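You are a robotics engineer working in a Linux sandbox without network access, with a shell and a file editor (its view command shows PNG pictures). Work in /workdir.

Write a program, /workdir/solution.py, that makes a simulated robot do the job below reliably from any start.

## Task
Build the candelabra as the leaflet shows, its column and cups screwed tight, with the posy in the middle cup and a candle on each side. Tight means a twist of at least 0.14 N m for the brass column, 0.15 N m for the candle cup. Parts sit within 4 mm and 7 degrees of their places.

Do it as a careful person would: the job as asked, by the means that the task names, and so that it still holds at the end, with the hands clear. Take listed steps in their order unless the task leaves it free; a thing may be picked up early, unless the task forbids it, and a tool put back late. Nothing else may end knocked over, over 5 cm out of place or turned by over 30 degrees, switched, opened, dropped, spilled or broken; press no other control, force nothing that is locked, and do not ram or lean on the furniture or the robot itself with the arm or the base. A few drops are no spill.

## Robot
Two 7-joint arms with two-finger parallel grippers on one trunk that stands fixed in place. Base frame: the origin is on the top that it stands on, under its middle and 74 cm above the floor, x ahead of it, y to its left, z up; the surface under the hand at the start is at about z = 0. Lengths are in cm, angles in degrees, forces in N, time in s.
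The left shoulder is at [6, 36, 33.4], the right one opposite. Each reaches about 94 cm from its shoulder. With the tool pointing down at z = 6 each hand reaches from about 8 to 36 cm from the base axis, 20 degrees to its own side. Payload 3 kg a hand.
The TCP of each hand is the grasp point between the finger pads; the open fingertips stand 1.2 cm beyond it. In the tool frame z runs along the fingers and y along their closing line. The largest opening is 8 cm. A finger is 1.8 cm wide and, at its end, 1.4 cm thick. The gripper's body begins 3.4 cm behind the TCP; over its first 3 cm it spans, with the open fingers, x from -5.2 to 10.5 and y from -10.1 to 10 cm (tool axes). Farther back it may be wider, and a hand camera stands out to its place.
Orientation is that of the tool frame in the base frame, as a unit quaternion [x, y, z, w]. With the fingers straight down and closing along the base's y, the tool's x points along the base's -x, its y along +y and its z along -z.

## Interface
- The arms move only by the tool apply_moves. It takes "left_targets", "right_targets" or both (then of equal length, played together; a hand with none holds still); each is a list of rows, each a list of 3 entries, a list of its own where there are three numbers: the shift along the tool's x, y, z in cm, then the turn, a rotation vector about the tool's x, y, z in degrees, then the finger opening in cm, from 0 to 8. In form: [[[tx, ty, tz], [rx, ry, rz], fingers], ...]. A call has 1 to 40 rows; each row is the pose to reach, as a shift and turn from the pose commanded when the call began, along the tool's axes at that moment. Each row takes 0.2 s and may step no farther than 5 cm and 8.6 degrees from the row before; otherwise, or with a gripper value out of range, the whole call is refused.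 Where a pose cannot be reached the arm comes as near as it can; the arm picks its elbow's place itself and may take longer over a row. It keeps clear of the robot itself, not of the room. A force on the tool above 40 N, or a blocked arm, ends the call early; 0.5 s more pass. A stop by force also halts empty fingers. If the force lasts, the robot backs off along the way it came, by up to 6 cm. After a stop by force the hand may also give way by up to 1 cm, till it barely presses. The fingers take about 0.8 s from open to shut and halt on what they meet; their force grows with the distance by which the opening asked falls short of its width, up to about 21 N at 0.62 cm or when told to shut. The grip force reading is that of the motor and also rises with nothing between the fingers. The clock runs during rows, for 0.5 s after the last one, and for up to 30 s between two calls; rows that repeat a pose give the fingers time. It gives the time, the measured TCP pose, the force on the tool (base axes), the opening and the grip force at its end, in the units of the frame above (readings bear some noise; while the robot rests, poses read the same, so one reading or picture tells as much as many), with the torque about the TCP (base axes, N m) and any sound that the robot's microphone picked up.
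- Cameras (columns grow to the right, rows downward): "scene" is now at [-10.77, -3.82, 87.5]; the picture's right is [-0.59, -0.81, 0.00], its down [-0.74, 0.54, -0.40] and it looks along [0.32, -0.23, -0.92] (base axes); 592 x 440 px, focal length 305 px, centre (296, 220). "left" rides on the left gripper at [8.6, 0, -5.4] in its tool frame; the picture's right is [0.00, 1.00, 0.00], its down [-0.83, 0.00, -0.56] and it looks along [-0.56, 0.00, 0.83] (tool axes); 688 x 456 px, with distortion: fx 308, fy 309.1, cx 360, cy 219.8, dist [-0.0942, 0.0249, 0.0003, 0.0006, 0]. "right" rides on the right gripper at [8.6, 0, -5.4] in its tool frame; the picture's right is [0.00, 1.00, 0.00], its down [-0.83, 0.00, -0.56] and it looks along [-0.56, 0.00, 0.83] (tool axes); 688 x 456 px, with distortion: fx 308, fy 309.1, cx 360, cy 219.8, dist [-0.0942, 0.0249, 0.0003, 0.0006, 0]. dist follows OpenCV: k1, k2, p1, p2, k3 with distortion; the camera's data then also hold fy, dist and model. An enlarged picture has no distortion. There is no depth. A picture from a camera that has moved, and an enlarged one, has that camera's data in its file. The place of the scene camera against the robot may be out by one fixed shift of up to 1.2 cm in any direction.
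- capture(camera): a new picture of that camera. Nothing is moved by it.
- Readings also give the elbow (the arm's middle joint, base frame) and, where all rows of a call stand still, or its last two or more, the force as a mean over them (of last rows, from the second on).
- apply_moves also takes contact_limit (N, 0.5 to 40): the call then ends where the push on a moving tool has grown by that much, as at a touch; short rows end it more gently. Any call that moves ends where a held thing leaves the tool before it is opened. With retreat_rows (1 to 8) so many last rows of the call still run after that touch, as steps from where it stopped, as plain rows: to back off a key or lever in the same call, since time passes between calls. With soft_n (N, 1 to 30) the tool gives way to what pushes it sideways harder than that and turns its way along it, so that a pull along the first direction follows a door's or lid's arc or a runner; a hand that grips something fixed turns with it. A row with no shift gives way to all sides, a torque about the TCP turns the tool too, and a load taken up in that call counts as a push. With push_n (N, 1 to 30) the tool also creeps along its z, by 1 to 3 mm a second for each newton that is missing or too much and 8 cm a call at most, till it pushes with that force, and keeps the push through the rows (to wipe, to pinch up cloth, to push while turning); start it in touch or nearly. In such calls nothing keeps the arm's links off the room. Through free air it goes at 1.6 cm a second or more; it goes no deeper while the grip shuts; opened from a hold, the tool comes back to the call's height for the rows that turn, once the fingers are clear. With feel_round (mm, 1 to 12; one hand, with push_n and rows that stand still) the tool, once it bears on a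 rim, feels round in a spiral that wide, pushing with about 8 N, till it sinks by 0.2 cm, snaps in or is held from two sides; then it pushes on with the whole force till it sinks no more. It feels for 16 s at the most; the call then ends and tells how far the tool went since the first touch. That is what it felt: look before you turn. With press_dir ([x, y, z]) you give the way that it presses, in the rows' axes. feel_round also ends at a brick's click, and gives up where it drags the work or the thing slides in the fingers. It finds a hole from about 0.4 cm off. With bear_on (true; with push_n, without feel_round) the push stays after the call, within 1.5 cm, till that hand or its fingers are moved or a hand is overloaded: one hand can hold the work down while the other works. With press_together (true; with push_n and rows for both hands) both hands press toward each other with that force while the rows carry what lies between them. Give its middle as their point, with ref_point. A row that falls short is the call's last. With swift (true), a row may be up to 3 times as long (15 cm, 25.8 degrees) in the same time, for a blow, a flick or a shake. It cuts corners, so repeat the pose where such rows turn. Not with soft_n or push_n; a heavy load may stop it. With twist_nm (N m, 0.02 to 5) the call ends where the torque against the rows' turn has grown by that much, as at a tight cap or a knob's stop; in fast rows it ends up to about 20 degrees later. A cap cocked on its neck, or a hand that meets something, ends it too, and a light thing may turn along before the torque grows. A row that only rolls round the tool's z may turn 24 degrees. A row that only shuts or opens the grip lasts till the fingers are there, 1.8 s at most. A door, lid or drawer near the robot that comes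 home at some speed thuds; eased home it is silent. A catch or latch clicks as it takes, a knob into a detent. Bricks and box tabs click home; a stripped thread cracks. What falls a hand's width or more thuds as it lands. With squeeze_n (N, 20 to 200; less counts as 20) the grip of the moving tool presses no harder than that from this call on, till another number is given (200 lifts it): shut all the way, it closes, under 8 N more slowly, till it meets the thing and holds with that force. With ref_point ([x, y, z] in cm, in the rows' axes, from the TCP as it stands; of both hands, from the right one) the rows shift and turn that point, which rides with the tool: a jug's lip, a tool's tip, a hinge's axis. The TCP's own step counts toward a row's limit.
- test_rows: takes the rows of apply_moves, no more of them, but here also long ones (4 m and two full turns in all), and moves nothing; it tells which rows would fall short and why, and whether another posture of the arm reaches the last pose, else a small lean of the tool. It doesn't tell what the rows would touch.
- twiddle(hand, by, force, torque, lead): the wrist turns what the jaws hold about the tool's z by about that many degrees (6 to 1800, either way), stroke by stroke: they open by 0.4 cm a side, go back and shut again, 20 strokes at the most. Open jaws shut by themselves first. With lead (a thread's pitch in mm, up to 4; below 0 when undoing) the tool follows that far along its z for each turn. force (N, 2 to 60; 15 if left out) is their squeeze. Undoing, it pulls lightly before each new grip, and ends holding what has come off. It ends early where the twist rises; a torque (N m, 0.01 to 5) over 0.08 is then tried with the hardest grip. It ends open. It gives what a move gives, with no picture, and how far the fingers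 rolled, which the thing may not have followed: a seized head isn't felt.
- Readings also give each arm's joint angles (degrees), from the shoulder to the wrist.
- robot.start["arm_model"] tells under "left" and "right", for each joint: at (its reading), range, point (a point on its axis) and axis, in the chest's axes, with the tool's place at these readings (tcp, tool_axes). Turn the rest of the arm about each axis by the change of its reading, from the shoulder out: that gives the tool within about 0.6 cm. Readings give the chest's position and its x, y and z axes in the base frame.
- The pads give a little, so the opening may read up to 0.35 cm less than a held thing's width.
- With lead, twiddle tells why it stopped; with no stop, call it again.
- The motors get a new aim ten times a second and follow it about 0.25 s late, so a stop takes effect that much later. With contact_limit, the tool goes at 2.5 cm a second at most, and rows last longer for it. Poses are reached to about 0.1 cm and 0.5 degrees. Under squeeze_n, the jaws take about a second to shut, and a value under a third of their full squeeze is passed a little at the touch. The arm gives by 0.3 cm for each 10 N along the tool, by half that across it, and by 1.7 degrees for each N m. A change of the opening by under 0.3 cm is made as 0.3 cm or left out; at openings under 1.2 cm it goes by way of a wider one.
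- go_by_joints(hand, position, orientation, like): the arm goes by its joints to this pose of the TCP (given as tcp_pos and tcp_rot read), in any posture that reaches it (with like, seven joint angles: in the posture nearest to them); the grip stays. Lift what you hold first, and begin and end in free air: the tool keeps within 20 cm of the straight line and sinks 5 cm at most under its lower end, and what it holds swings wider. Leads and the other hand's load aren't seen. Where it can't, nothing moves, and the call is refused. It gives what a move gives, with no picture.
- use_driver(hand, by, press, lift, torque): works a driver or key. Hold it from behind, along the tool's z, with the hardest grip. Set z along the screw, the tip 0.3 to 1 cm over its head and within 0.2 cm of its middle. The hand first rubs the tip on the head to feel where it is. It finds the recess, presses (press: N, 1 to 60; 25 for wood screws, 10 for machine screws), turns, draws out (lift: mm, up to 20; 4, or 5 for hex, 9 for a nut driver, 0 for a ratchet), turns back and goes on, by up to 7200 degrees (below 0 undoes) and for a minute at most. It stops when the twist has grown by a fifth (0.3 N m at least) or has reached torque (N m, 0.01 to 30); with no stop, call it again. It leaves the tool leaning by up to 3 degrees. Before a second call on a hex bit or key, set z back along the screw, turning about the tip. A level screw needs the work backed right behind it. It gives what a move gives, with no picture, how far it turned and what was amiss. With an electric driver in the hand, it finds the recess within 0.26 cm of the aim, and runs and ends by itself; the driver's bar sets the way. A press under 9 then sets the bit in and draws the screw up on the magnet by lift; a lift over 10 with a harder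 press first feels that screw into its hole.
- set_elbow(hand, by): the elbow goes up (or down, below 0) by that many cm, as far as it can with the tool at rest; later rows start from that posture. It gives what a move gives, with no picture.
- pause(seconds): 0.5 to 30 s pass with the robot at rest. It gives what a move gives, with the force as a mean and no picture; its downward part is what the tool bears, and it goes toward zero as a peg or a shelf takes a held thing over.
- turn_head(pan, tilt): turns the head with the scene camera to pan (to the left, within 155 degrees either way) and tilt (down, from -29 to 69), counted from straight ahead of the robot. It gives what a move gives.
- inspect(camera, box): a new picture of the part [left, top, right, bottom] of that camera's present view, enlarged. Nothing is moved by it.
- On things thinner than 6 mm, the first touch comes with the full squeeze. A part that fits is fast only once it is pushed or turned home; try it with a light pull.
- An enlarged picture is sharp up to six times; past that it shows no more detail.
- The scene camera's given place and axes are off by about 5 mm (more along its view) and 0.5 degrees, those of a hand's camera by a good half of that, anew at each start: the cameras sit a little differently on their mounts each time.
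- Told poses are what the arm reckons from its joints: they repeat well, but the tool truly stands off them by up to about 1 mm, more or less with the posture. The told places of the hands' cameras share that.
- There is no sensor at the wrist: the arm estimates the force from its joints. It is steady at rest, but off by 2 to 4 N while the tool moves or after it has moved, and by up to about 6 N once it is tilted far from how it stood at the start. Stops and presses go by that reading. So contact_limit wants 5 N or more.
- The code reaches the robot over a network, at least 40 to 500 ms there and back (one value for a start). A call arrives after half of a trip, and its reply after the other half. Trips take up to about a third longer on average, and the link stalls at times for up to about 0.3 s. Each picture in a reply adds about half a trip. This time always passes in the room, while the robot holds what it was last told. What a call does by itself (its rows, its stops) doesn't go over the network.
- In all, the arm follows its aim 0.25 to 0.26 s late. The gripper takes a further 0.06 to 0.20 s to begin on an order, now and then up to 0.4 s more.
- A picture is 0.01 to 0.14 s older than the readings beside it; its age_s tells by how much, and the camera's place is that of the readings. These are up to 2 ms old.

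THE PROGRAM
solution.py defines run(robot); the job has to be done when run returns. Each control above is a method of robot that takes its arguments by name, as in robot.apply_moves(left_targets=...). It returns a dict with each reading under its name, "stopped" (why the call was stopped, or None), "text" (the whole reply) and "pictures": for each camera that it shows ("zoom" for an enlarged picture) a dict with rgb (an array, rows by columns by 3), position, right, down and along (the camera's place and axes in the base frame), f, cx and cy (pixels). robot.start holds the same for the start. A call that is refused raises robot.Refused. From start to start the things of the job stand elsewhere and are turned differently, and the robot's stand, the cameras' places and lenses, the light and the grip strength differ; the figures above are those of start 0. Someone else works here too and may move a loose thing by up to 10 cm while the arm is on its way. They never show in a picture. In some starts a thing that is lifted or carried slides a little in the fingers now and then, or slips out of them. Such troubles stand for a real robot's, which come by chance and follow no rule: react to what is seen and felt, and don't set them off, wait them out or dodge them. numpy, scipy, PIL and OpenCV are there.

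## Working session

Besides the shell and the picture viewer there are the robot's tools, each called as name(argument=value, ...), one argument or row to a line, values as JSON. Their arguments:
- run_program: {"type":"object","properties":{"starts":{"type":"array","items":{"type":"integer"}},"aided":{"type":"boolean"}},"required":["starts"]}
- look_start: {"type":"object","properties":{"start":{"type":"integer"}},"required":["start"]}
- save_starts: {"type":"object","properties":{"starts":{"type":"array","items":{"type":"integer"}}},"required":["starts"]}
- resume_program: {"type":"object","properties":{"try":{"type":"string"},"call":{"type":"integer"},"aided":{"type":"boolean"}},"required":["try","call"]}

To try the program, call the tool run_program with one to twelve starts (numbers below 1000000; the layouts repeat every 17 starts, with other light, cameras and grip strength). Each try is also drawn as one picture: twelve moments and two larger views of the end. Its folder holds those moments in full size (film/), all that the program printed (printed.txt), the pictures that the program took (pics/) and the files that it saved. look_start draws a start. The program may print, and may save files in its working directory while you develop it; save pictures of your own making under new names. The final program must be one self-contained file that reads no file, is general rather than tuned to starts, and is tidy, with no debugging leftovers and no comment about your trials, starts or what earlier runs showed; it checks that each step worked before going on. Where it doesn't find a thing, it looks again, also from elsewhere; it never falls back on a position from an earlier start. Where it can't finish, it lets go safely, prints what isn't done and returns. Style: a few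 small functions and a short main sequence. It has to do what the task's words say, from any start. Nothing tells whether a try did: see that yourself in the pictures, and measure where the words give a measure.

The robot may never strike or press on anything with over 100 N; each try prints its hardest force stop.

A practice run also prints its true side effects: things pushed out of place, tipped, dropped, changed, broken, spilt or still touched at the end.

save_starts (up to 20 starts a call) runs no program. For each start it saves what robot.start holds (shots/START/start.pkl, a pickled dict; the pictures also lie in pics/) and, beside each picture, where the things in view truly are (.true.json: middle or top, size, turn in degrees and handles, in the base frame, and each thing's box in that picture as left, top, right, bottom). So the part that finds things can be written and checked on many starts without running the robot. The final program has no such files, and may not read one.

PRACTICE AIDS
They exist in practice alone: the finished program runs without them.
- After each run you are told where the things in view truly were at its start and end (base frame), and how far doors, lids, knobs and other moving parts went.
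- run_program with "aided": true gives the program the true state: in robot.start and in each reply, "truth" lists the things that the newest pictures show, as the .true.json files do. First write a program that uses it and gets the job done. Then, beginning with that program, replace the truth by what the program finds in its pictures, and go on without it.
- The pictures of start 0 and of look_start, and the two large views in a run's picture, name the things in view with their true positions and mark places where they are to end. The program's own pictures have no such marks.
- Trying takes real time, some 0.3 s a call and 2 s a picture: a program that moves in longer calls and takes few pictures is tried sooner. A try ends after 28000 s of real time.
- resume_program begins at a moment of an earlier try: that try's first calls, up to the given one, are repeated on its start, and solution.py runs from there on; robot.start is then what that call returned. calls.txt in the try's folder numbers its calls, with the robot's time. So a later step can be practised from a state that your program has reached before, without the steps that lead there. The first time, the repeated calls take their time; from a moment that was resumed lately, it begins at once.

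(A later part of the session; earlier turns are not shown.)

```bash
cd /workdir; cat src/g_look.py src/h_find.py src/i_scene.py
```

```text
# ---------------------------------------------------------------- finding things

def lattice(*axes):
    return np.stack(np.meshgrid(*axes, indexing='ij'), -1).reshape(-1, len(axes))


HEADINGS = np.arange(0, 360, 15.0)
FIXTURES = np.vstack([filled(MAST_FOOT), lattice([68.0], np.arange(-90, 90, 2), np.arange(20, 90, 2)),
                      lattice(np.arange(-30, 70, 2), [-88.0, 88.0], np.arange(0, 90, 2))])
UNSEEN = np.vstack([lattice(np.arange(-20, 70, 2), np.arange(-90, 90, 2), [28.0]), FIXTURES])
LOOKOUTS = [(56, 18, 20), (33, 4, 0), (14, 15, 0), (37, 36, 0), (18, 60, 0)]  # x, y, tilt toward the robot


def hide_robot(picture, rig, arm):
    """Mark the pixels in which the arms and the mast may show."""
    own = np.column_stack([arm.chain.balls(arm.joints), Chain.RADII])
    balls = np.vstack([MAST + (-0.5, 0, 0, 0.6), own, arm_balls(arm.other, arm.other.joints)[:len(own)]]
                      + [base_balls(a) - (0, 0, 0, 1.5) for a in rig.arms])
    rows, columns = picture.covered.shape
    rays = unit(picture.ray(lattice(np.arange(0, rows, 4), np.arange(0, columns, 4))[:, ::-1] + 1.5))
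    middles = balls[:, :3] - picture.pose[:3, 3]
    along = rays @ middles.T
    hit = ((along > balls[:, 3]) & ((middles ** 2).sum(1) - along ** 2 < balls[:, 3] ** 2)).any(1)
    picture.paint([piece for piece in MAST_FOOT if picture.depth(piece).min() > 1], picture.covered)
    picture.covered |= np.kron(hit.reshape(-(-rows // 4), -1), np.ones((4, 4), np.uint8))[:rows, :columns]


def rest(arm, obstacles, spot=np.zeros(2)):
    q = rest_posture(arm, spot)
    if abs(q - arm.joints).max() > 22:
        go(arm, q, obstacles)


def overview(rig, height):
    """Pictures straight down on the whole work top from both hands."""
    pictures = []
    for arm in rig.arms:
        rest(arm.other, UNSEEN)
        for x, y, tilt in LOOKOUTS:
            poses = shift(x, arm.side * y, height) @ turn('y', tilt) @ tool_down(HEADINGS, 30) @ shift(*-MOUNT[:3, 3])
            plans = Space(arm, UNSEEN, margin=1.0).plans(poses[:, None], 1.5 * abs(np.sin(np.radians(HEADINGS))))
            if plans:
                go(arm, plans[0].joints[0], UNSEEN)
                pictures.append(arm.picture())
                hide_robot(pictures[-1], rig, arm)
    dump_survey(pictures)  # DEV
    return pictures


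CELL = 0.4
FINE = (np.arange(-6, 54, CELL), np.arange(-76, 76, CELL), np.arange(CELL / 2, 13, CELL))
COARSE = (np.arange(-4, 70.0), np.arange(-86, 87.0), np.arange(0.5, 28))


def gather(pictures, maps, grid):
    """For each cell of the grid: the sum of the maps of the pictures that show it, and their number."""
    size = [len(axis) for axis in grid]
    total, count = np.zeros(size + [maps[0].shape[2]], np.float32), np.zeros(size, np.float32)
    for k, x in enumerate(grid[0]):
        cells = lattice([x], *grid[1:]).reshape(*size[1:], 3)
        for picture, image in zip(pictures, maps):
            u = picture.project(cells)
            shown = picture.shows(u)
            total[k] += sample(image, u).reshape(total[k].shape) * shown[..., None]
            count[k] += shown
    return total, count


def colour_hulls(pictures):
    """For each colour: how far the pictures agree that a cell of the fine grid has it."""
    colours = ['brass', 'wax', 'tape', 'wood', 'flower']
    maps = [(255 * np.dstack([picture.likeness(colour) for colour in colours])).astype(np.uint8) for picture in pictures]
    total, count = gather(pictures, maps, FINE)
    return {colour: (total[..., k] / 255 / np.maximum(count, 1.3)) ** 2 for k, colour in enumerate(colours)}


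def cell_of(points):
    index = np.round((points - [axis[0] for axis in FINE]) / CELL).astype(int)
    return tuple(np.moveaxis(index.clip(0, [len(axis) - 1 for axis in FINE]), -1, 0))


def guesses(shape, rest, hulls, count):
    """The poses of one kind of rest that best match the hull of the shape's colour: (score, pose)."""
    random, hull, pose = np.random.default_rng(0), hulls[shape.colour], shape.rested(*rest)
    body = carry(pose, shape.cloud)
    box = random.uniform(body.min(0) - 1.2, body.max(0) + 1.2, (8000, 3))
    beside = cKDTree(body[:, :2]).query(box[:, :2])[0] > 0.45
    shell = box[beside & (cKDTree(body).query(box)[0] < 1.1) & (box[:, 2] > rest[1] + 0.2)]
    heart = body[np.argmin(norm(body - body.mean(0)))]
    strong = np.argwhere(hull[:, :, cell_of(heart)[2]] > 0.3)
    spots = np.column_stack([FINE[0][strong[:, 0]], FINE[1][strong[:, 1]], np.zeros(len(strong))])
    spots = thinned(spots, 0.8 if len(spots) > 4000 else CELL / 2)
    upright = rest[0] % 180 == 0
    yaws = [0.0] if upright and shape.round else np.arange(0, 180 if upright else 360, 10 if shape.round else 4)
    turned = turn('z', yaws) @ shift(-heart[0], -heart[1])

    def mean(volume, points):
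        points = random.permutation(points)[:100]
        return np.array([volume[cell_of(spots[:, None] + carry(T, points))].mean(1) for T in turned])

    score = mean(hull, body) - mean(hull, shell)
    if shape is POSY:
        score *= 1 + 0.7 * mean(hulls['tape'], carry(pose, shape.body))
    found = []
    while len(found) < count and score.size and score.max() > 0.25:
        i, k = np.unravel_index(np.argmax(score), score.shape)
        found.append((score[i, k], shift(*spots[k]) @ turned[i] @ pose))
        score[:, norm(spots - spots[k]) < max(2, np.ptp(body[:, 0]) / 3)] = 0
    return found


def colour_share(thing, pictures):
    """The share of the thing's outline that has its colour. Of the posy, some of the tape has to show."""
    points, values = carry(thing.pose, thing.shape.body[::7]), [[0.0]]
    colour, weight = ('tape', 2.5) if thing.shape is POSY else (thing.shape.colour, 1.0)
    for picture in pictures:
        u, blooms = picture.project(points), picture.paint([carry(thing.pose, piece) for piece in thing.shape.blooms])
        values.append(lookup(picture.likeness(colour), u)[picture.shows(u) & (lookup(blooms, u) == 0)])
    return min(weight * np.concatenate(values).mean(), 1.0)


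def unlikely(thing, rest, known):
    """A forfeit for a rest that doesn't agree with what lies under the thing, or that is rare."""
    under = [other.shape.height for other in known if other.shape in STANDS
             and (abs(carry(inv(other.pose), thing.middle[None])) < other.shape.cloud.max(0))[0, :2].all()]
    agrees = 0 < rest[1] <= under[0] + 0.85 if under else rest[1] == 0
    return 0.2 * (not agrees) + 0.08 * (rest[0] == 180) + 0.2 * (thing.shape is DISH and rest[1] == 0.8)


def candidates(shape, count, hulls, pictures, known):
    """Things of the shape that may be there, fitted to the pictures: (merit, thing)."""
    rough = [(score - unlikely(Thing(shape, pose), rest, known), pose)
             for rest in shape.rests for score, pose in guesses(shape, rest, hulls, count + 3)]
    for score, pose in sorted(rough, key=lambda guess: -guess[0])[:3 + 3 * count]:
        pose, quality = refine(shape, pose, pictures, [0.3, 0.3, 0.05, 0, 0, 3])
        yield 0.7 * quality * colour_share(Thing(shape, pose), pictures) + 0.6 * score, Thing(shape, pose)


def find(wanted, hulls, pictures, known):
    """The wanted shapes, as far as they are seen clear of the known things."""
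    fitted = [fit for shape in dict.fromkeys(wanted)
              for fit in candidates(shape, wanted.count(shape), hulls, pictures, known)]
    found, wanted = [], list(wanted)
    for merit, thing in sorted(fitted, key=lambda fit: -fit[0]):
        thing.merit = merit  # DEV
        ALL.append(thing)  # DEV
        rivals = [other.cloud for other in known + found if other.shape.colour == thing.shape.colour]
        shared = rivals and np.mean(cKDTree(np.vstack(rivals)).query(thing.cloud[::5])[0] < 0.5) > 0.2
        if merit > (0.42 if thing.shape is POSY else 0.55) and thing.shape in wanted and not shared:
            found.append(thing)
            wanted.remove(thing.shape)
            hulls[thing.shape.colour][cell_of(thing.cloud)] = 0
    return found


def unexplained(picture, things):
    """The pixels that show neither the work top, the floor behind the robot, nor one of the things."""
    plain = picture.likeness('table')
    for thing in things:
        inside = cv2.dilate(picture.paint(thing.pieces), np.ones((7, 7))) > 0
        own = 1.0 if thing.shape is POSY else 1 - picture.likeness('flower')
        plain = np.maximum(plain, inside * own)
    behind = picture.on_level(lattice(*map(np.arange, plain.shape))[:, ::-1], 0)[:, 0] < -4
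    return cv2.medianBlur(((plain < 0.4) & ~behind.reshape(plain.shape)).astype(np.uint8), 5).astype(np.float32)


def clutter_in(pictures, things):
    """Points of whatever else stands on the top: the cells that no picture sees through."""
    plain, views = gather(pictures, [1 - unexplained(picture, things)[..., None] for picture in pictures], COARSE)
    free, cells = plain[..., 0] > 0.5, lattice(*COARSE)
    apart = cKDTree(np.vstack([thing.cloud for thing in things])).query(cells, distance_upper_bound=2)[0] > 1.2
    apart &= (norm(cells[:, :2] - [2, 0]) > 8) & (norm(abs(cells[:, :2]) - [6, 36]) > 13)
    solid = ~free & apart.reshape(free.shape) & (COARSE[2] < ceiling(~free[..., 0] & (views[..., 0] > 0))[..., None])
    solid[..., 0] &= ndimage.binary_opening(solid[..., 0] & (views[..., 0] > 0), np.ones((2, 2)))
    for level in range(1, solid.shape[2]):
        below = solid[..., level - 1]
        solid[..., level] &= (views[..., level] > 2) | below | ndimage.binary_dilation(below) & (views[..., level] > 0)
    lumps = ndimage.label(solid)[0]
    solid &= np.bincount(lumps.ravel())[lumps] > 8
    solid = np.maximum.accumulate(solid[..., ::-1], axis=2)[..., ::-1]
    return cells[(solid & ~ndimage.binary_erosion(solid)).ravel()]


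def ceiling(footprints):
    """How high things can be: only the wide leaflets are tall, and they lean back from their front edges."""
    wide = ndimage.binary_opening(footprints, np.ones((15, 15)))
    front = ndimage.minimum_filter1d(np.where(wide.any(0), wide.argmax(0), 99), 7)
    behind = np.arange(len(wide))[:, None] - front
    return np.where(behind < -6, 19, 2 * behind + 1.5)


ALL = []  # DEV


# ---------------------------------------------------------------- the work top

LEVELS = {FOOT: 0.0, COLUMN: BOSS_Z, BRANCH: BOSS_Z + COLUMN.height - PEG}
LEVELS[SEAT_TOP], LEVELS[DISH] = LEVELS[BRANCH], LEVELS[BRANCH] + SEAT_Z
LEVELS[CUP] = LEVELS[DISH] + 0.25
LEVELS[CANDLE] = LEVELS[POSY] = LEVELS[CUP] + CUP_FLOOR
LEFT, MIDDLE, RIGHT = -ARM_X, 0.0, ARM_X
STEPS = [(FOOT, MIDDLE), (COLUMN, MIDDLE), (BRANCH, MIDDLE), (DISH, MIDDLE), (DISH, LEFT), (DISH, RIGHT),
         (CUP, LEFT), (CUP, RIGHT), (CUP, MIDDLE), (POSY, MIDDLE), (CANDLE, LEFT), (CANDLE, RIGHT)]


@dataclass(eq=False)
class Scene:
    """What is known of the top. site: the candelabra's place, with x along the branch; built: its steps so far."""
    rig: Rig
    clutter: np.ndarray = None
    stands: list = ()
    loose: list = ()
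    built: list = ()
    site: np.ndarray = None
    held: 'Move' = None  # the move whose thing is in a hand
    misses: tuple = ()  # the arms and grips with which the present step has failed
    slack: tuple = ()  # the steps whose part is on its thread, but was not felt to get tight

    def place(self, step):
        return Thing(step[0], self.site @ shift(step[1], 0, LEVELS[step[0]]))

    def note(self, x, point):
        """Correct the site by a point that was seen on the upright line through the stud at x."""
        if x:
            self.site = self.site @ turn('z', bearing(carry(inv(self.site), point[None])[0] / x))
        else:
            self.site = shift(*(point - self.site[:3, 3])[:2]) @ self.site

    @property
    def due(self):
        return [step for step in STEPS if step not in self.built]

    @property
    def things(self):
        return [*self.stands, *self.loose, *map(self.place, self.built)]

    def obstacles(self, without=None):
        return np.vstack([FIXTURES, self.clutter] + [thing.cloud for thing in self.things if thing is not without])


def find_site(scene, hulls, pictures):
    """Find anew where the foot stands and how the branch is turned."""
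    foot, quality = search(FOOT, scene.site, pictures, [0.3, 0.3, 0, 0, 0, 0])
    if quality < 0.35:
        foot = next(iter(find([FOOT], hulls, pictures, scene.stands)), Thing(FOOT, foot)).pose
    scene.site = shift(*foot[:2, 3]) @ turn('z', bearing(scene.site[:, 0]))
    if (BRANCH, MIDDLE) in scene.built:
        sites = scene.site @ turn('z', np.arange(-90, 90, 2))
        scene.site = max(sites, key=lambda site: colour_share(Thing(BRANCH, site @ shift(z=LEVELS[BRANCH])), pictures))


def still_there(scene, step, pictures):
    """Whether a built part is seen in its place. Those that are held by a thread, or lie under one, are trusted."""
    if step[0] not in (DISH, CANDLE, POSY) or step[0] is DISH and (CUP, step[1]) in scene.built:
        return True
    pose = refine(step[0], scene.place(step).pose, pictures, [0.3, 0.3, 0.2, 2, 2, 0])[0]
    trace('there', step[0].name, step[1], colour_share(Thing(step[0], pose), pictures))
    return colour_share(Thing(step[0], pose), pictures) > 0.5


def same(a, b):
    """Whether two sightings are of one thing at one place, whichever way round."""
    return a.shape is b.shape and norm(a.middle - b.middle) < 0.9 and abs(a.pose[:3, 2] @ b.pose[:3, 2]) > 0.98


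def survey(scene, height):
    """Look over the whole top and note where everything is. A close look counts for more, while it still agrees."""
    pictures = overview(scene.rig, height)
    hulls = colour_hulls(pictures)
    known, scene.stands, scene.loose = scene.loose, find(STANDS, hulls, pictures, []), []
    if scene.built:
        find_site(scene, hulls, pictures)
        scene.built = [step for step in scene.built if still_there(scene, step, pictures)]
    wanted = [shape for shape, _ in scene.due]
    if scene.held:
        wanted.remove(scene.held.thing.shape)
    for shape in dict.fromkeys(KIT):
        scene.loose += find([shape] * wanted.count(shape), hulls, pictures, scene.things)
    scene.loose = [next((old for old in known if old.close and same(old, thing)), thing) for thing in scene.loose]
    scene.clutter = clutter_in(pictures, scene.things)
    trace('survey', scene.rig.now['t'], [(t.shape.name, *t.middle.round(1).tolist(), round(t.tilt)) for t in scene.loose])
```

```bash
cd /workdir; cat src/j_grips.py
```

```text
# ---------------------------------------------------------------- choosing grips, ways and the site

@dataclass(eq=False)
class Grip:
    pads: np.ndarray  # the tool's pose in the part's frame, were it not drawn back
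    back: float
    width: float
    cost: float = 0.0
    fits: bool = False  # whether the part can be put in its place with it

    @property
    def pose(self):
        return self.pads @ shift(z=-self.back)


def grips(z, width, leans, back=0.0, cost=0.0, fits=False, spin=0, blind=0.0):
    """Grips across the part's axis at the height z, with the fingers leaning either way from that axis.

    blind: the cost of having the camera above the part, from where its lower end is hidden.
    """
    return [Grip(shift(z=z) @ tool_down(spin, lean), back, width, cost + back + abs(lean) / 90 + blind * (lean > 0), fits)
            for lean in sorted({*leans, *np.negative(leans)})]


GRIPS = {
    FOOT: grips(3.25, 3.0, [0, 10], fits=True) + grips(3.5, 3.0, [22], 0, 1.5, True),
    COLUMN: grips(6.0, 2.6, [0], fits=True) + grips(5.9, 2.6, [20, 60, 75, 90, 110], 0.2)
    + grips(5.9, 2.6, [42, 52], 0.5) + grips(2.8, 2.6, [65, 90, 120], 0.4, 1.0),
    BRANCH: grips(4.3, 1.8, [0, 15], fits=True) + grips(5.95, 2.4, [0, 20, 50, 65, 80, 95], 0.5, 0.5, True, 90)
    + grips(2.5, 2.5, [60, 75, 90, 105, 120], 0.2, 1.0, spin=90),
    DISH: grips(1.0, 5.2, [0, 15], fits=True) + grips(0.9, 5.2, [0, 25, 35, 45], 0.55, 0.3, True)
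    + grips(0.6, 5.2, [135, 145], 0.6),
    CUP: grips(2.5, 2.9, [0], fits=True) + grips(2.3, 2.9, [15, 70, 90, 110], 0.2)
    + grips(2.3, 2.9, [30, 42, 52], 0.55) + grips(1.9, 2.9, [135, 160], 0.5),
    CANDLE: grips(9.5, 2.1, [0, 20], 0, 0.4, True, blind=4) + grips(8.4, 2.1, [42], fits=True, blind=4)
    + grips(7.5, 2.1, [60, 75, 90, 110], 0.4, 0.3, True, blind=1),
    POSY: grips(3.9, 2.1, [62, 75, 85, 95], 0.4, fits=True, blind=4) + grips(3.5, 2.1, [52, 115], 0.55, 1.0),
}
ENDWISE = {shape: [Grip(shift(z=shape.height / 2) @ turn('x', 90), 0.3, shape.height, 2.0)] for shape in (COLUMN, CUP)}
STEADYING = grips(2.4, 2.9, [45, 60, 75, 90], 0.3)  # round an outer cup
ROLLS = {COLUMN: 45, DISH: 30, CUP: 45}  # how far a part is turned either way over its place
ENTRIES = {FOOT: 0.0, COLUMN: 0.8, BRANCH: PEG, DISH: 0.95, CUP: 0.7, CANDLE: PEG, POSY: PEG}  # how deep they go on
ALONG = turn('z', np.r_[-30:31:15, 150:211:15])  # headings in which the fingers close across the branch
HOVER, RISE, SPARE = 6.0, 3.1, 1.2


def keys_for(scene, grips):
    return list(itertools.product(scene.rig.arms, grips))


def spun(thing):
    """The poses in which the thing looks as it does now."""
    return thing.pose @ turn('z', HEADINGS if thing.shape.round else [0, 180])


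def round_grips(tools, rise):
    """The poses that go with each grip: itself, half drawn back, drawn back and raised."""
    return [tools, tools @ shift(z=-HOVER / 2), tools @ shift(z=-HOVER), shift(z=rise) @ tools]


def ways(keys, poses, obstacles, rise, roll=0, other=None):
    """How a part can be taken from one of the poses or left there: {(arm, grip): Plan} for the keys that work.

    roll: how far the part has to turn either way. other: the other arm's posture, if it is not at rest.
    """
    found = {}
    for arm, width in dict.fromkeys((arm, grip.width) for arm, grip in keys):
        some = [grip for user, grip in keys if user is arm and grip.width == width]
        parts, held = np.tile(poses, (len(some), 1, 1)), np.repeat([grip.pose for grip in some], len(poses), 0)
        path = round_grips(parts @ held, rise)
        path += [parts @ turn('z', share * roll) @ held for share in (0.5, 1, 0.5, 0, -0.5, -1) if roll]
        posture = rest_posture(arm.other, poses[0, :3, 3]) if other is None else other
        costs = 4 * abs(path[0][:, 2, 1]) + 1.5 * (abs(parts[:, 2, 2] - 0.97) < 0.02)
        plans = Space(arm, obstacles, width + SPARE, other=posture).plans(
            np.stack(path, 1), costs, np.arange(len(parts)) // len(poses))
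        found.update({(arm, some[group]): plan for group, plan in plans.items()})
    return found


def tight_ways(scene, thing, arm, rise, skew):
    """Fingertip grips, varied at random toward the most room. They meet the thing askew by up to so many degrees."""
    some, back = GRIPS[thing.shape], 0.65
    space = Space(arm, scene.obstacles(), max(grip.width for grip in some) + 0.7 + skew / 13, margin=-0.06,
                  other=rest_posture(arm.other, thing.middle))
    which, u = np.repeat(np.arange(len(some)), 100), RANDOM.uniform(-1, 1, (100 * len(some), 4))
    for spread in (0.4, 0.25, 0.15, 0.08, 0.04):
        spin = 200 * u[:, 0] if thing.shape.round else 180 * (u[:, 0] > 0)
        pads = np.array([grip.pads for grip in some])[which] @ turn('y', 12 * u[:, 1]) @ shift(0.25 * u[:, 2])
        tools = thing.pose @ turn('z', spin) @ pads
        tools[:, :3, :3] = (turn('z', skew * u[:, 3]) @ tools)[:, :3, :3]
        options = np.stack(round_grips(tools @ shift(z=-back), rise), 1)
        ease = space.hand_ease(options[:, 0])
        ease[ease > 0] = space.hand_ease(options[ease > 0]).min(1)
        best = least(-ease, which, 5)
        groups, which, u = which[best], np.repeat(which[best], 8), np.repeat(u[best], 8, 0)
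        u = (u + RANDOM.normal(0, spread, u.shape) * [0.15, 1, 1, 1] * (np.arange(len(u)) % 8 > 0)[:, None]).clip(-1, 1)
    return {(arm, Grip(pads[best[plan.option]], back, some[group].width)): plan
            for group, plan in space.plans(options[best], 0.0, groups).items()}


def ways_out(scene, thing):
    """The ways to take a loose thing; the plain ones if there are any."""
    rise = 2.8 if thing.shape in (BRANCH, CANDLE) and thing.tilt < 30 and thing.pose[2, 3] > 0.4 else 0.7
    found = ways(keys_for(scene, GRIPS[thing.shape]), spun(thing), scene.obstacles(), rise)
    found = found or ways(keys_for(scene, ENDWISE.get(thing.shape, [])), spun(thing), scene.obstacles(), rise)
    for skew in (0, 15, 30) if 45 < thing.tilt < 135 else (0,) * (thing.shape is not FOOT):
        found = found or {key: plan for arm in scene.rig.arms
                          for key, plan in tight_ways(scene, thing, arm, rise, skew).items()}
    return found


def ways_in(scene, step, obstacles):
    """The ways to put a part in its place. For the middle cup, the other hand has to steady the branch."""
    shape, place = step[0], scene.place(step)
    keys = keys_for(scene, [grip for grip in GRIPS[shape] if grip.fits])
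    poses, rise = spun(place), RISE + ENTRIES[shape]
    if step != (CUP, MIDDLE):
        best = ways(keys, place.pose @ ALONG, obstacles, rise, ROLLS[CUP]) if shape is CUP else {}
        for plan in best.values():
            plan.cost -= 3
        return {**ways(keys, poses, obstacles, rise, ROLLS.get(shape, 0)), **best}
    found, spins = {}, turn('z', np.r_[-45:46:15, 135:226:15])
    for cup in (scene.place((CUP, LEFT)), scene.place((CUP, RIGHT))):
        for (helper, _), hold in ways(keys_for(scene, STEADYING), cup.pose @ spins, obstacles, 0.5).items():
            mine = [key for key in keys if key[0] is helper.other]
            for key, plan in ways(mine, poses, obstacles, rise, ROLLS[CUP], other=hold.joints[0]).items():
                plan.cost, plan.steadying = plan.cost + hold.cost, (cup, hold)
                found[key] = min(plan, found.get(key, plan), key=lambda p: p.cost)
    return found


def open_spots(obstacles, count):
    """Spots on the bare top with the most room round them."""
    spots = lattice(np.arange(10, 44, 1.5), np.arange(-66, 66, 1.5))
    low = cKDTree(obstacles[:, :2]).query(spots)[0]
    tall = cKDTree(obstacles[obstacles[:, 2] > 5, :2]).query(spots)[0]
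    score = np.minimum(low, 8) + 0.5 * np.minimum(tall, norm(abs(spots) - [6, 36]) - 10).clip(None, 14)
    score -= 0.03 * norm(spots - [26, 0])
    for _ in range(count):
        spot = spots[np.argmax(score)]
        score[norm(spots - spot) < 8] = -np.inf
        yield spot


def stations(shape, obstacles, upright):
    """Places where the shape can be put down for a new grip, each as the poses that lead to the same rest."""
    tree = cKDTree(obstacles[:, :2])
    for spot in open_spots(obstacles, 6):
        if upright:
            slants = [turn('y', slant) for slant in ((0, 12, -12) if shape is CUP else (0,))]
            options = [np.vstack([shift(*spot) @ turn('z', HEADINGS) @ slant @ shape.rested(0) for slant in slants])]
        else:
            laid = [Thing(shape, shift(*spot) @ turn('z', way) @ shape.rested(shape.lying)) for way in range(0, 360, 45)]
            options = map(spun, laid)
        for poses in options:
            if tree.query(carry(poses[0], shape.cloud[::3])[:, :2])[0].min() > 1.0:
                yield shift(z=0.3) @ poses


@dataclass(eq=False)
class Move:
    cost: float
    thing: Thing
    arm: Arm
    grip: Grip  # none if the thing is only pushed
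    take: Plan
    leave: Plan
    step: tuple = None  # none if the thing is only put down for a new grip

    @property
    def outcome(self):
        """The thing as a push or a putting down leaves it."""
        shape = self.thing.shape
        if not self.grip:
            way = (self.take.poses[0] - self.take.poses[1])[:3, 3]
            return Thing(shape, shift(*way - 0.9 * unit(way)) @ self.thing.pose)
        thing = Thing(shape, shift(z=-0.3) @ self.leave.poses[0] @ inv(self.grip.pose))
        return Thing(shape, shift(*thing.middle[:2])) if thing.tilt < 20 else thing


def moves(thing, here, there, step=None):
    """The moves between two places, given the ways at each."""
    return [Move(plan.cost + there[key].cost + key[1].cost, thing, *key, plan, there[key], step)
            for key, plan in here.items() if key in there]


def cheapest(options):
    return min(options, key=lambda option: option.cost)


def regrip(scene, thing, here, there):
    """A move to a station from which the thing can go to its place, or else to one with more ways than it has."""
    shape, obstacles, found, roomy = thing.shape, scene.obstacles(thing), [], []
    for upright in [True] * (shape in (COLUMN, CUP, DISH)) + [False] * (shape is not FOOT):
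        for poses in stations(shape, obstacles, upright):
            first = moves(thing, here, ways(list(here), poses, obstacles, 2.0))
            onward = ways(keys_for(scene, GRIPS[shape]), shift(z=-0.3) @ poses, obstacles, 1.0) if first else {}
            if moves(thing, onward, there):
                found.append(cheapest(first))
                found[-1].cost += cheapest(moves(thing, onward, there)).cost
            elif first and not upright:
                roomy.append(cheapest(first))
                roomy[-1].cost -= 0.3 * len(onward)
            if len(found) > 2 or len(roomy) > 12:
                break
        if found:
            return found
    return roomy


def shoves(scene, thing):
    """Moves that push a thing with the shut fingertips to where it can be gripped. Lying things go lengthwise."""
    others, low = scene.obstacles(thing), thing.cloud[:, 2].min()
    headings = bearing(thing.pose[:3, 2]) + np.array([0, 180]) if 45 < thing.tilt < 135 else HEADINGS[::3]
    aside, up, heading, lean = lattice([-0.7, 0, 0.7], [0, 0.7], HEADINGS, [-35, -18, 0, 18, 35, 54]).T
    tree, found = cKDTree(others[others[:, 2] > low + 0.2]), []
    for far, line in itertools.product((2.5, 4.0), turn('z', headings)):
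        way = line[:3, 0]
        moved, rear = Thing(thing.shape, shift(*far * way) @ thing.pose), ((thing.cloud - thing.middle) @ way).min()
        tips = shift(*thing.middle[:2], low + 1.4) @ line @ shift(rear, aside, up) @ tool_down(heading, lean) @ shift(z=-0.9)
        options = np.stack([shift(*(far - 1.1) * way) @ tips, *round_grips(shift(*-2.0 * way) @ tips, 0)[:3]], 1)
        for arm in scene.rig.arms if tree.query(moved.cloud)[0].min() > 0.3 else ():
            posture = rest_posture(arm.other, thing.middle)
            meets = Space(arm, thing.cloud, 0.0, other=posture).hand_ease(options[:, 1:]).min(1) < 1
            plans = Space(arm, others, 0.0, other=posture).plans(options, 2 * (abs(aside) + up) + 99 * meets)
            after = replace(scene, loose=[moved if other is thing else other for other in scene.loose])
            if plans and not meets[plans[0].option] and ways_out(after, moved):
                found.append(Move(plans[0].cost - far, thing, arm, None, plans[0], None))
    return found


def reachable(scene, move, patience):
    """Whether there are routes from the arm's rest to the thing, and back with it."""
    arm, thing, plan = move.arm, move.thing, move.take
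    home, other = rest_posture(arm), rest_posture(arm.other, thing.middle)
    legs = [(Space(arm, scene.obstacles(), plan.opening, 0.1, other), home, plan.joints[2])]
    if move.grip:
        load = Thing(thing.shape, inv(move.grip.pose))
        legs.append((Space(arm, scene.obstacles(thing), move.grip.width, 0.1, other, load), plan.joints[3], home))
    return all(space.route(start, goal, patience) for space, start, goal in legs)


def lay_aside(scene):
    """A move that puts the held thing anywhere on the bare top."""
    held, obstacles = scene.held, scene.obstacles()
    here = {(held.arm, held.grip): held.take}
    for upright in (True, False):
        for poses in stations(held.thing.shape, obstacles, upright):
            for move in moves(held.thing, here, ways(list(here), poses, obstacles, 2.0)):
                return move
    raise Failed(f'no room for the {held.thing.shape.name}')


def choices(scene, step, heres, there):
    """Lists of moves toward the step, the plainest first: straight to the place, by a new grip, after a push."""
    yield [move for thing, here in heres.items() for move in moves(thing, here, there, step)]
    for thing, here in heres.items():
        for arm in sorted({arm for arm, _ in here}, key=lambda arm: min(here[key].cost for key in here if key[0] is arm)):
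            yield regrip(scene, thing, {key: plan for key, plan in here.items() if key[0] is arm}, there)
    for thing, here in heres.items():
        yield [] if here else shoves(scene, thing)


def next_move(scene, patience=500):
    """The best move toward the next step; the candles may go before the posy."""
    held, steps = scene.held, scene.due[:2 if scene.due[0][0] is POSY else 1]
    if held and all(step[0] is not held.thing.shape for step in steps):
        return lay_aside(scene)
    for step in steps:
        things = [thing for thing in ([held.thing] if held else scene.loose) if thing.shape is step[0]]
        there = ways_in(scene, step, scene.obstacles(things[0] if len(things) == 1 else None))
        there = {key: plan for key, plan in there.items() if scene.misses.count(key) < 2} or there
        heres = {thing: {(held.arm, held.grip): held.take} if held else ways_out(scene, thing)
                 for thing in things if there}
        for key, plan in itertools.chain(*(here.items() for here in heres.values())):
            plan.cost += sum(1.0 * (miss[0] is key[0]) + 2.0 * (miss == key) for miss in scene.misses)
        for options in choices(scene, step, heres, there):
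            for move in sorted(options, key=lambda move: move.cost)[:4]:
                if held or reachable(scene, move, patience):
                    return move
    name = scene.due[0][0].name
    raise Failed(f'no way to bring a {name} to its place' if things else f'no {name} is seen')


def promising_sites(scene, foot):
    """Places and headings for the candelabra, the roomiest first; the foot is best left where it stands."""
    obstacles = scene.obstacles(foot)
    spots = lattice(np.arange(10, 44, 1.5), np.arange(-48, 48, 1.5))
    bare = (cKDTree(obstacles[obstacles[:, 2] < 5, :2]).query(spots)[0] > 6.2) & (norm(spots - foot.middle[:2]) > 3)
    spots = np.vstack([foot.middle[:2], spots[bare]])
    sites = np.array([shift(*spot) @ turn('z', HEADINGS[:12]) for spot in spots]).reshape(-1, 4, 4)
    studs = carry(sites, np.array([(x, 0, 0) for x in (MIDDLE, LEFT, RIGHT)]))[..., :2]
    tall = np.minimum(cKDTree(np.vstack([obstacles[obstacles[:, 2] > 16, :2], [(-1.5, 0)]])).query(studs)[0],
                      norm(abs(studs) - [6, 36]) - 16)
    score = tall.min(1).clip(None, 13) + 0.15 * tall.clip(None, 22).sum(1) + 3 * (np.arange(len(sites)) < 12)
    for thing in scene.loose:
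        if thing.shape not in (FOOT, COLUMN, BRANCH):
            score += 0.3 * norm(studs - thing.middle[:2]).min(1).clip(None, 15)
    for _ in range(80):
        best = np.argmax(score)
        yield sites[best]
        apart = np.minimum(norm(studs - studs[best]).max(1), norm(studs - studs[best, [0, 2, 1]]).max(1))
        score -= 1.5 * (apart < 7) + 100 * (apart < 3.5)


def screwing_cost(scene, site):
    """How awkward it is to screw the cups on at the site; infinite if it can't be done."""
    cost = 0.0
    for step in [(CUP, MIDDLE), (CUP, RIGHT), (CUP, LEFT)]:
        trial = replace(scene, site=site, loose=[], built=STEPS[:STEPS.index(step)])
        plans = ways_in(trial, step, trial.obstacles()).values() if cost < np.inf else []
        cost += min((plan.cost for plan in plans), default=np.inf)
    return cost


def rehearse(scene):
    """How many steps can be planned from the scene on, with moves that are easy to find."""
    if scene.held:
        spot = next(open_spots(scene.obstacles(), 1))
        scene.loose, scene.held = [*scene.loose, Thing(scene.held.thing.shape, shift(*spot))], None
    detours = 0
    while scene.due and detours < 4:
        try:
            move = next_move(scene, patience=150)
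        except Failed as why:
            trace('   rehearsal:', why)
            break
        scene.loose = [thing for thing in scene.loose if thing is not move.thing] + [move.outcome] * (not move.step)
        scene.built, detours = ([*scene.built, move.step], 0) if move.step else (scene.built, detours + 1)
    return len(scene.built)


def choose_site(scene):
    """Settle where the candelabra is built: at the handiest site where all steps can be planned."""
    foot = next((thing for thing in scene.loose if thing.shape is FOOT), None)
    if foot is None:
        raise Failed('no foot is seen')
    rated, tried = [], []
    for rank, site in enumerate(promising_sites(scene, foot)):
        stays = norm(site[:2, 3] - foot.middle[:2]) < 0.1
        rated.append((screwing_cost(scene, site) - 2 * stays + 0.1 * rank, stays, site))
        if sum(cost < np.inf for cost, *_ in rated) == 7:
            break
    for cost, stays, site in sorted(rated, key=lambda entry: entry[0])[:3]:
        loose = [thing for thing in scene.loose if not (stays and thing is foot)]
        trial = replace(scene, site=site, loose=loose, built=STEPS[:int(stays)])
        tried.append((rehearse(replace(trial)), -len(tried), trial))
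        trace('site', site[:2, 3].round(1), round(bearing(site[:, 0])), 'stays' * int(stays), cost, len(rated), tried[-1][0])
        if tried[-1][0] == len(STEPS):
            break
    best = max(tried)[2]
    scene.site, scene.loose, scene.built = best.site, best.loose, best.built
```

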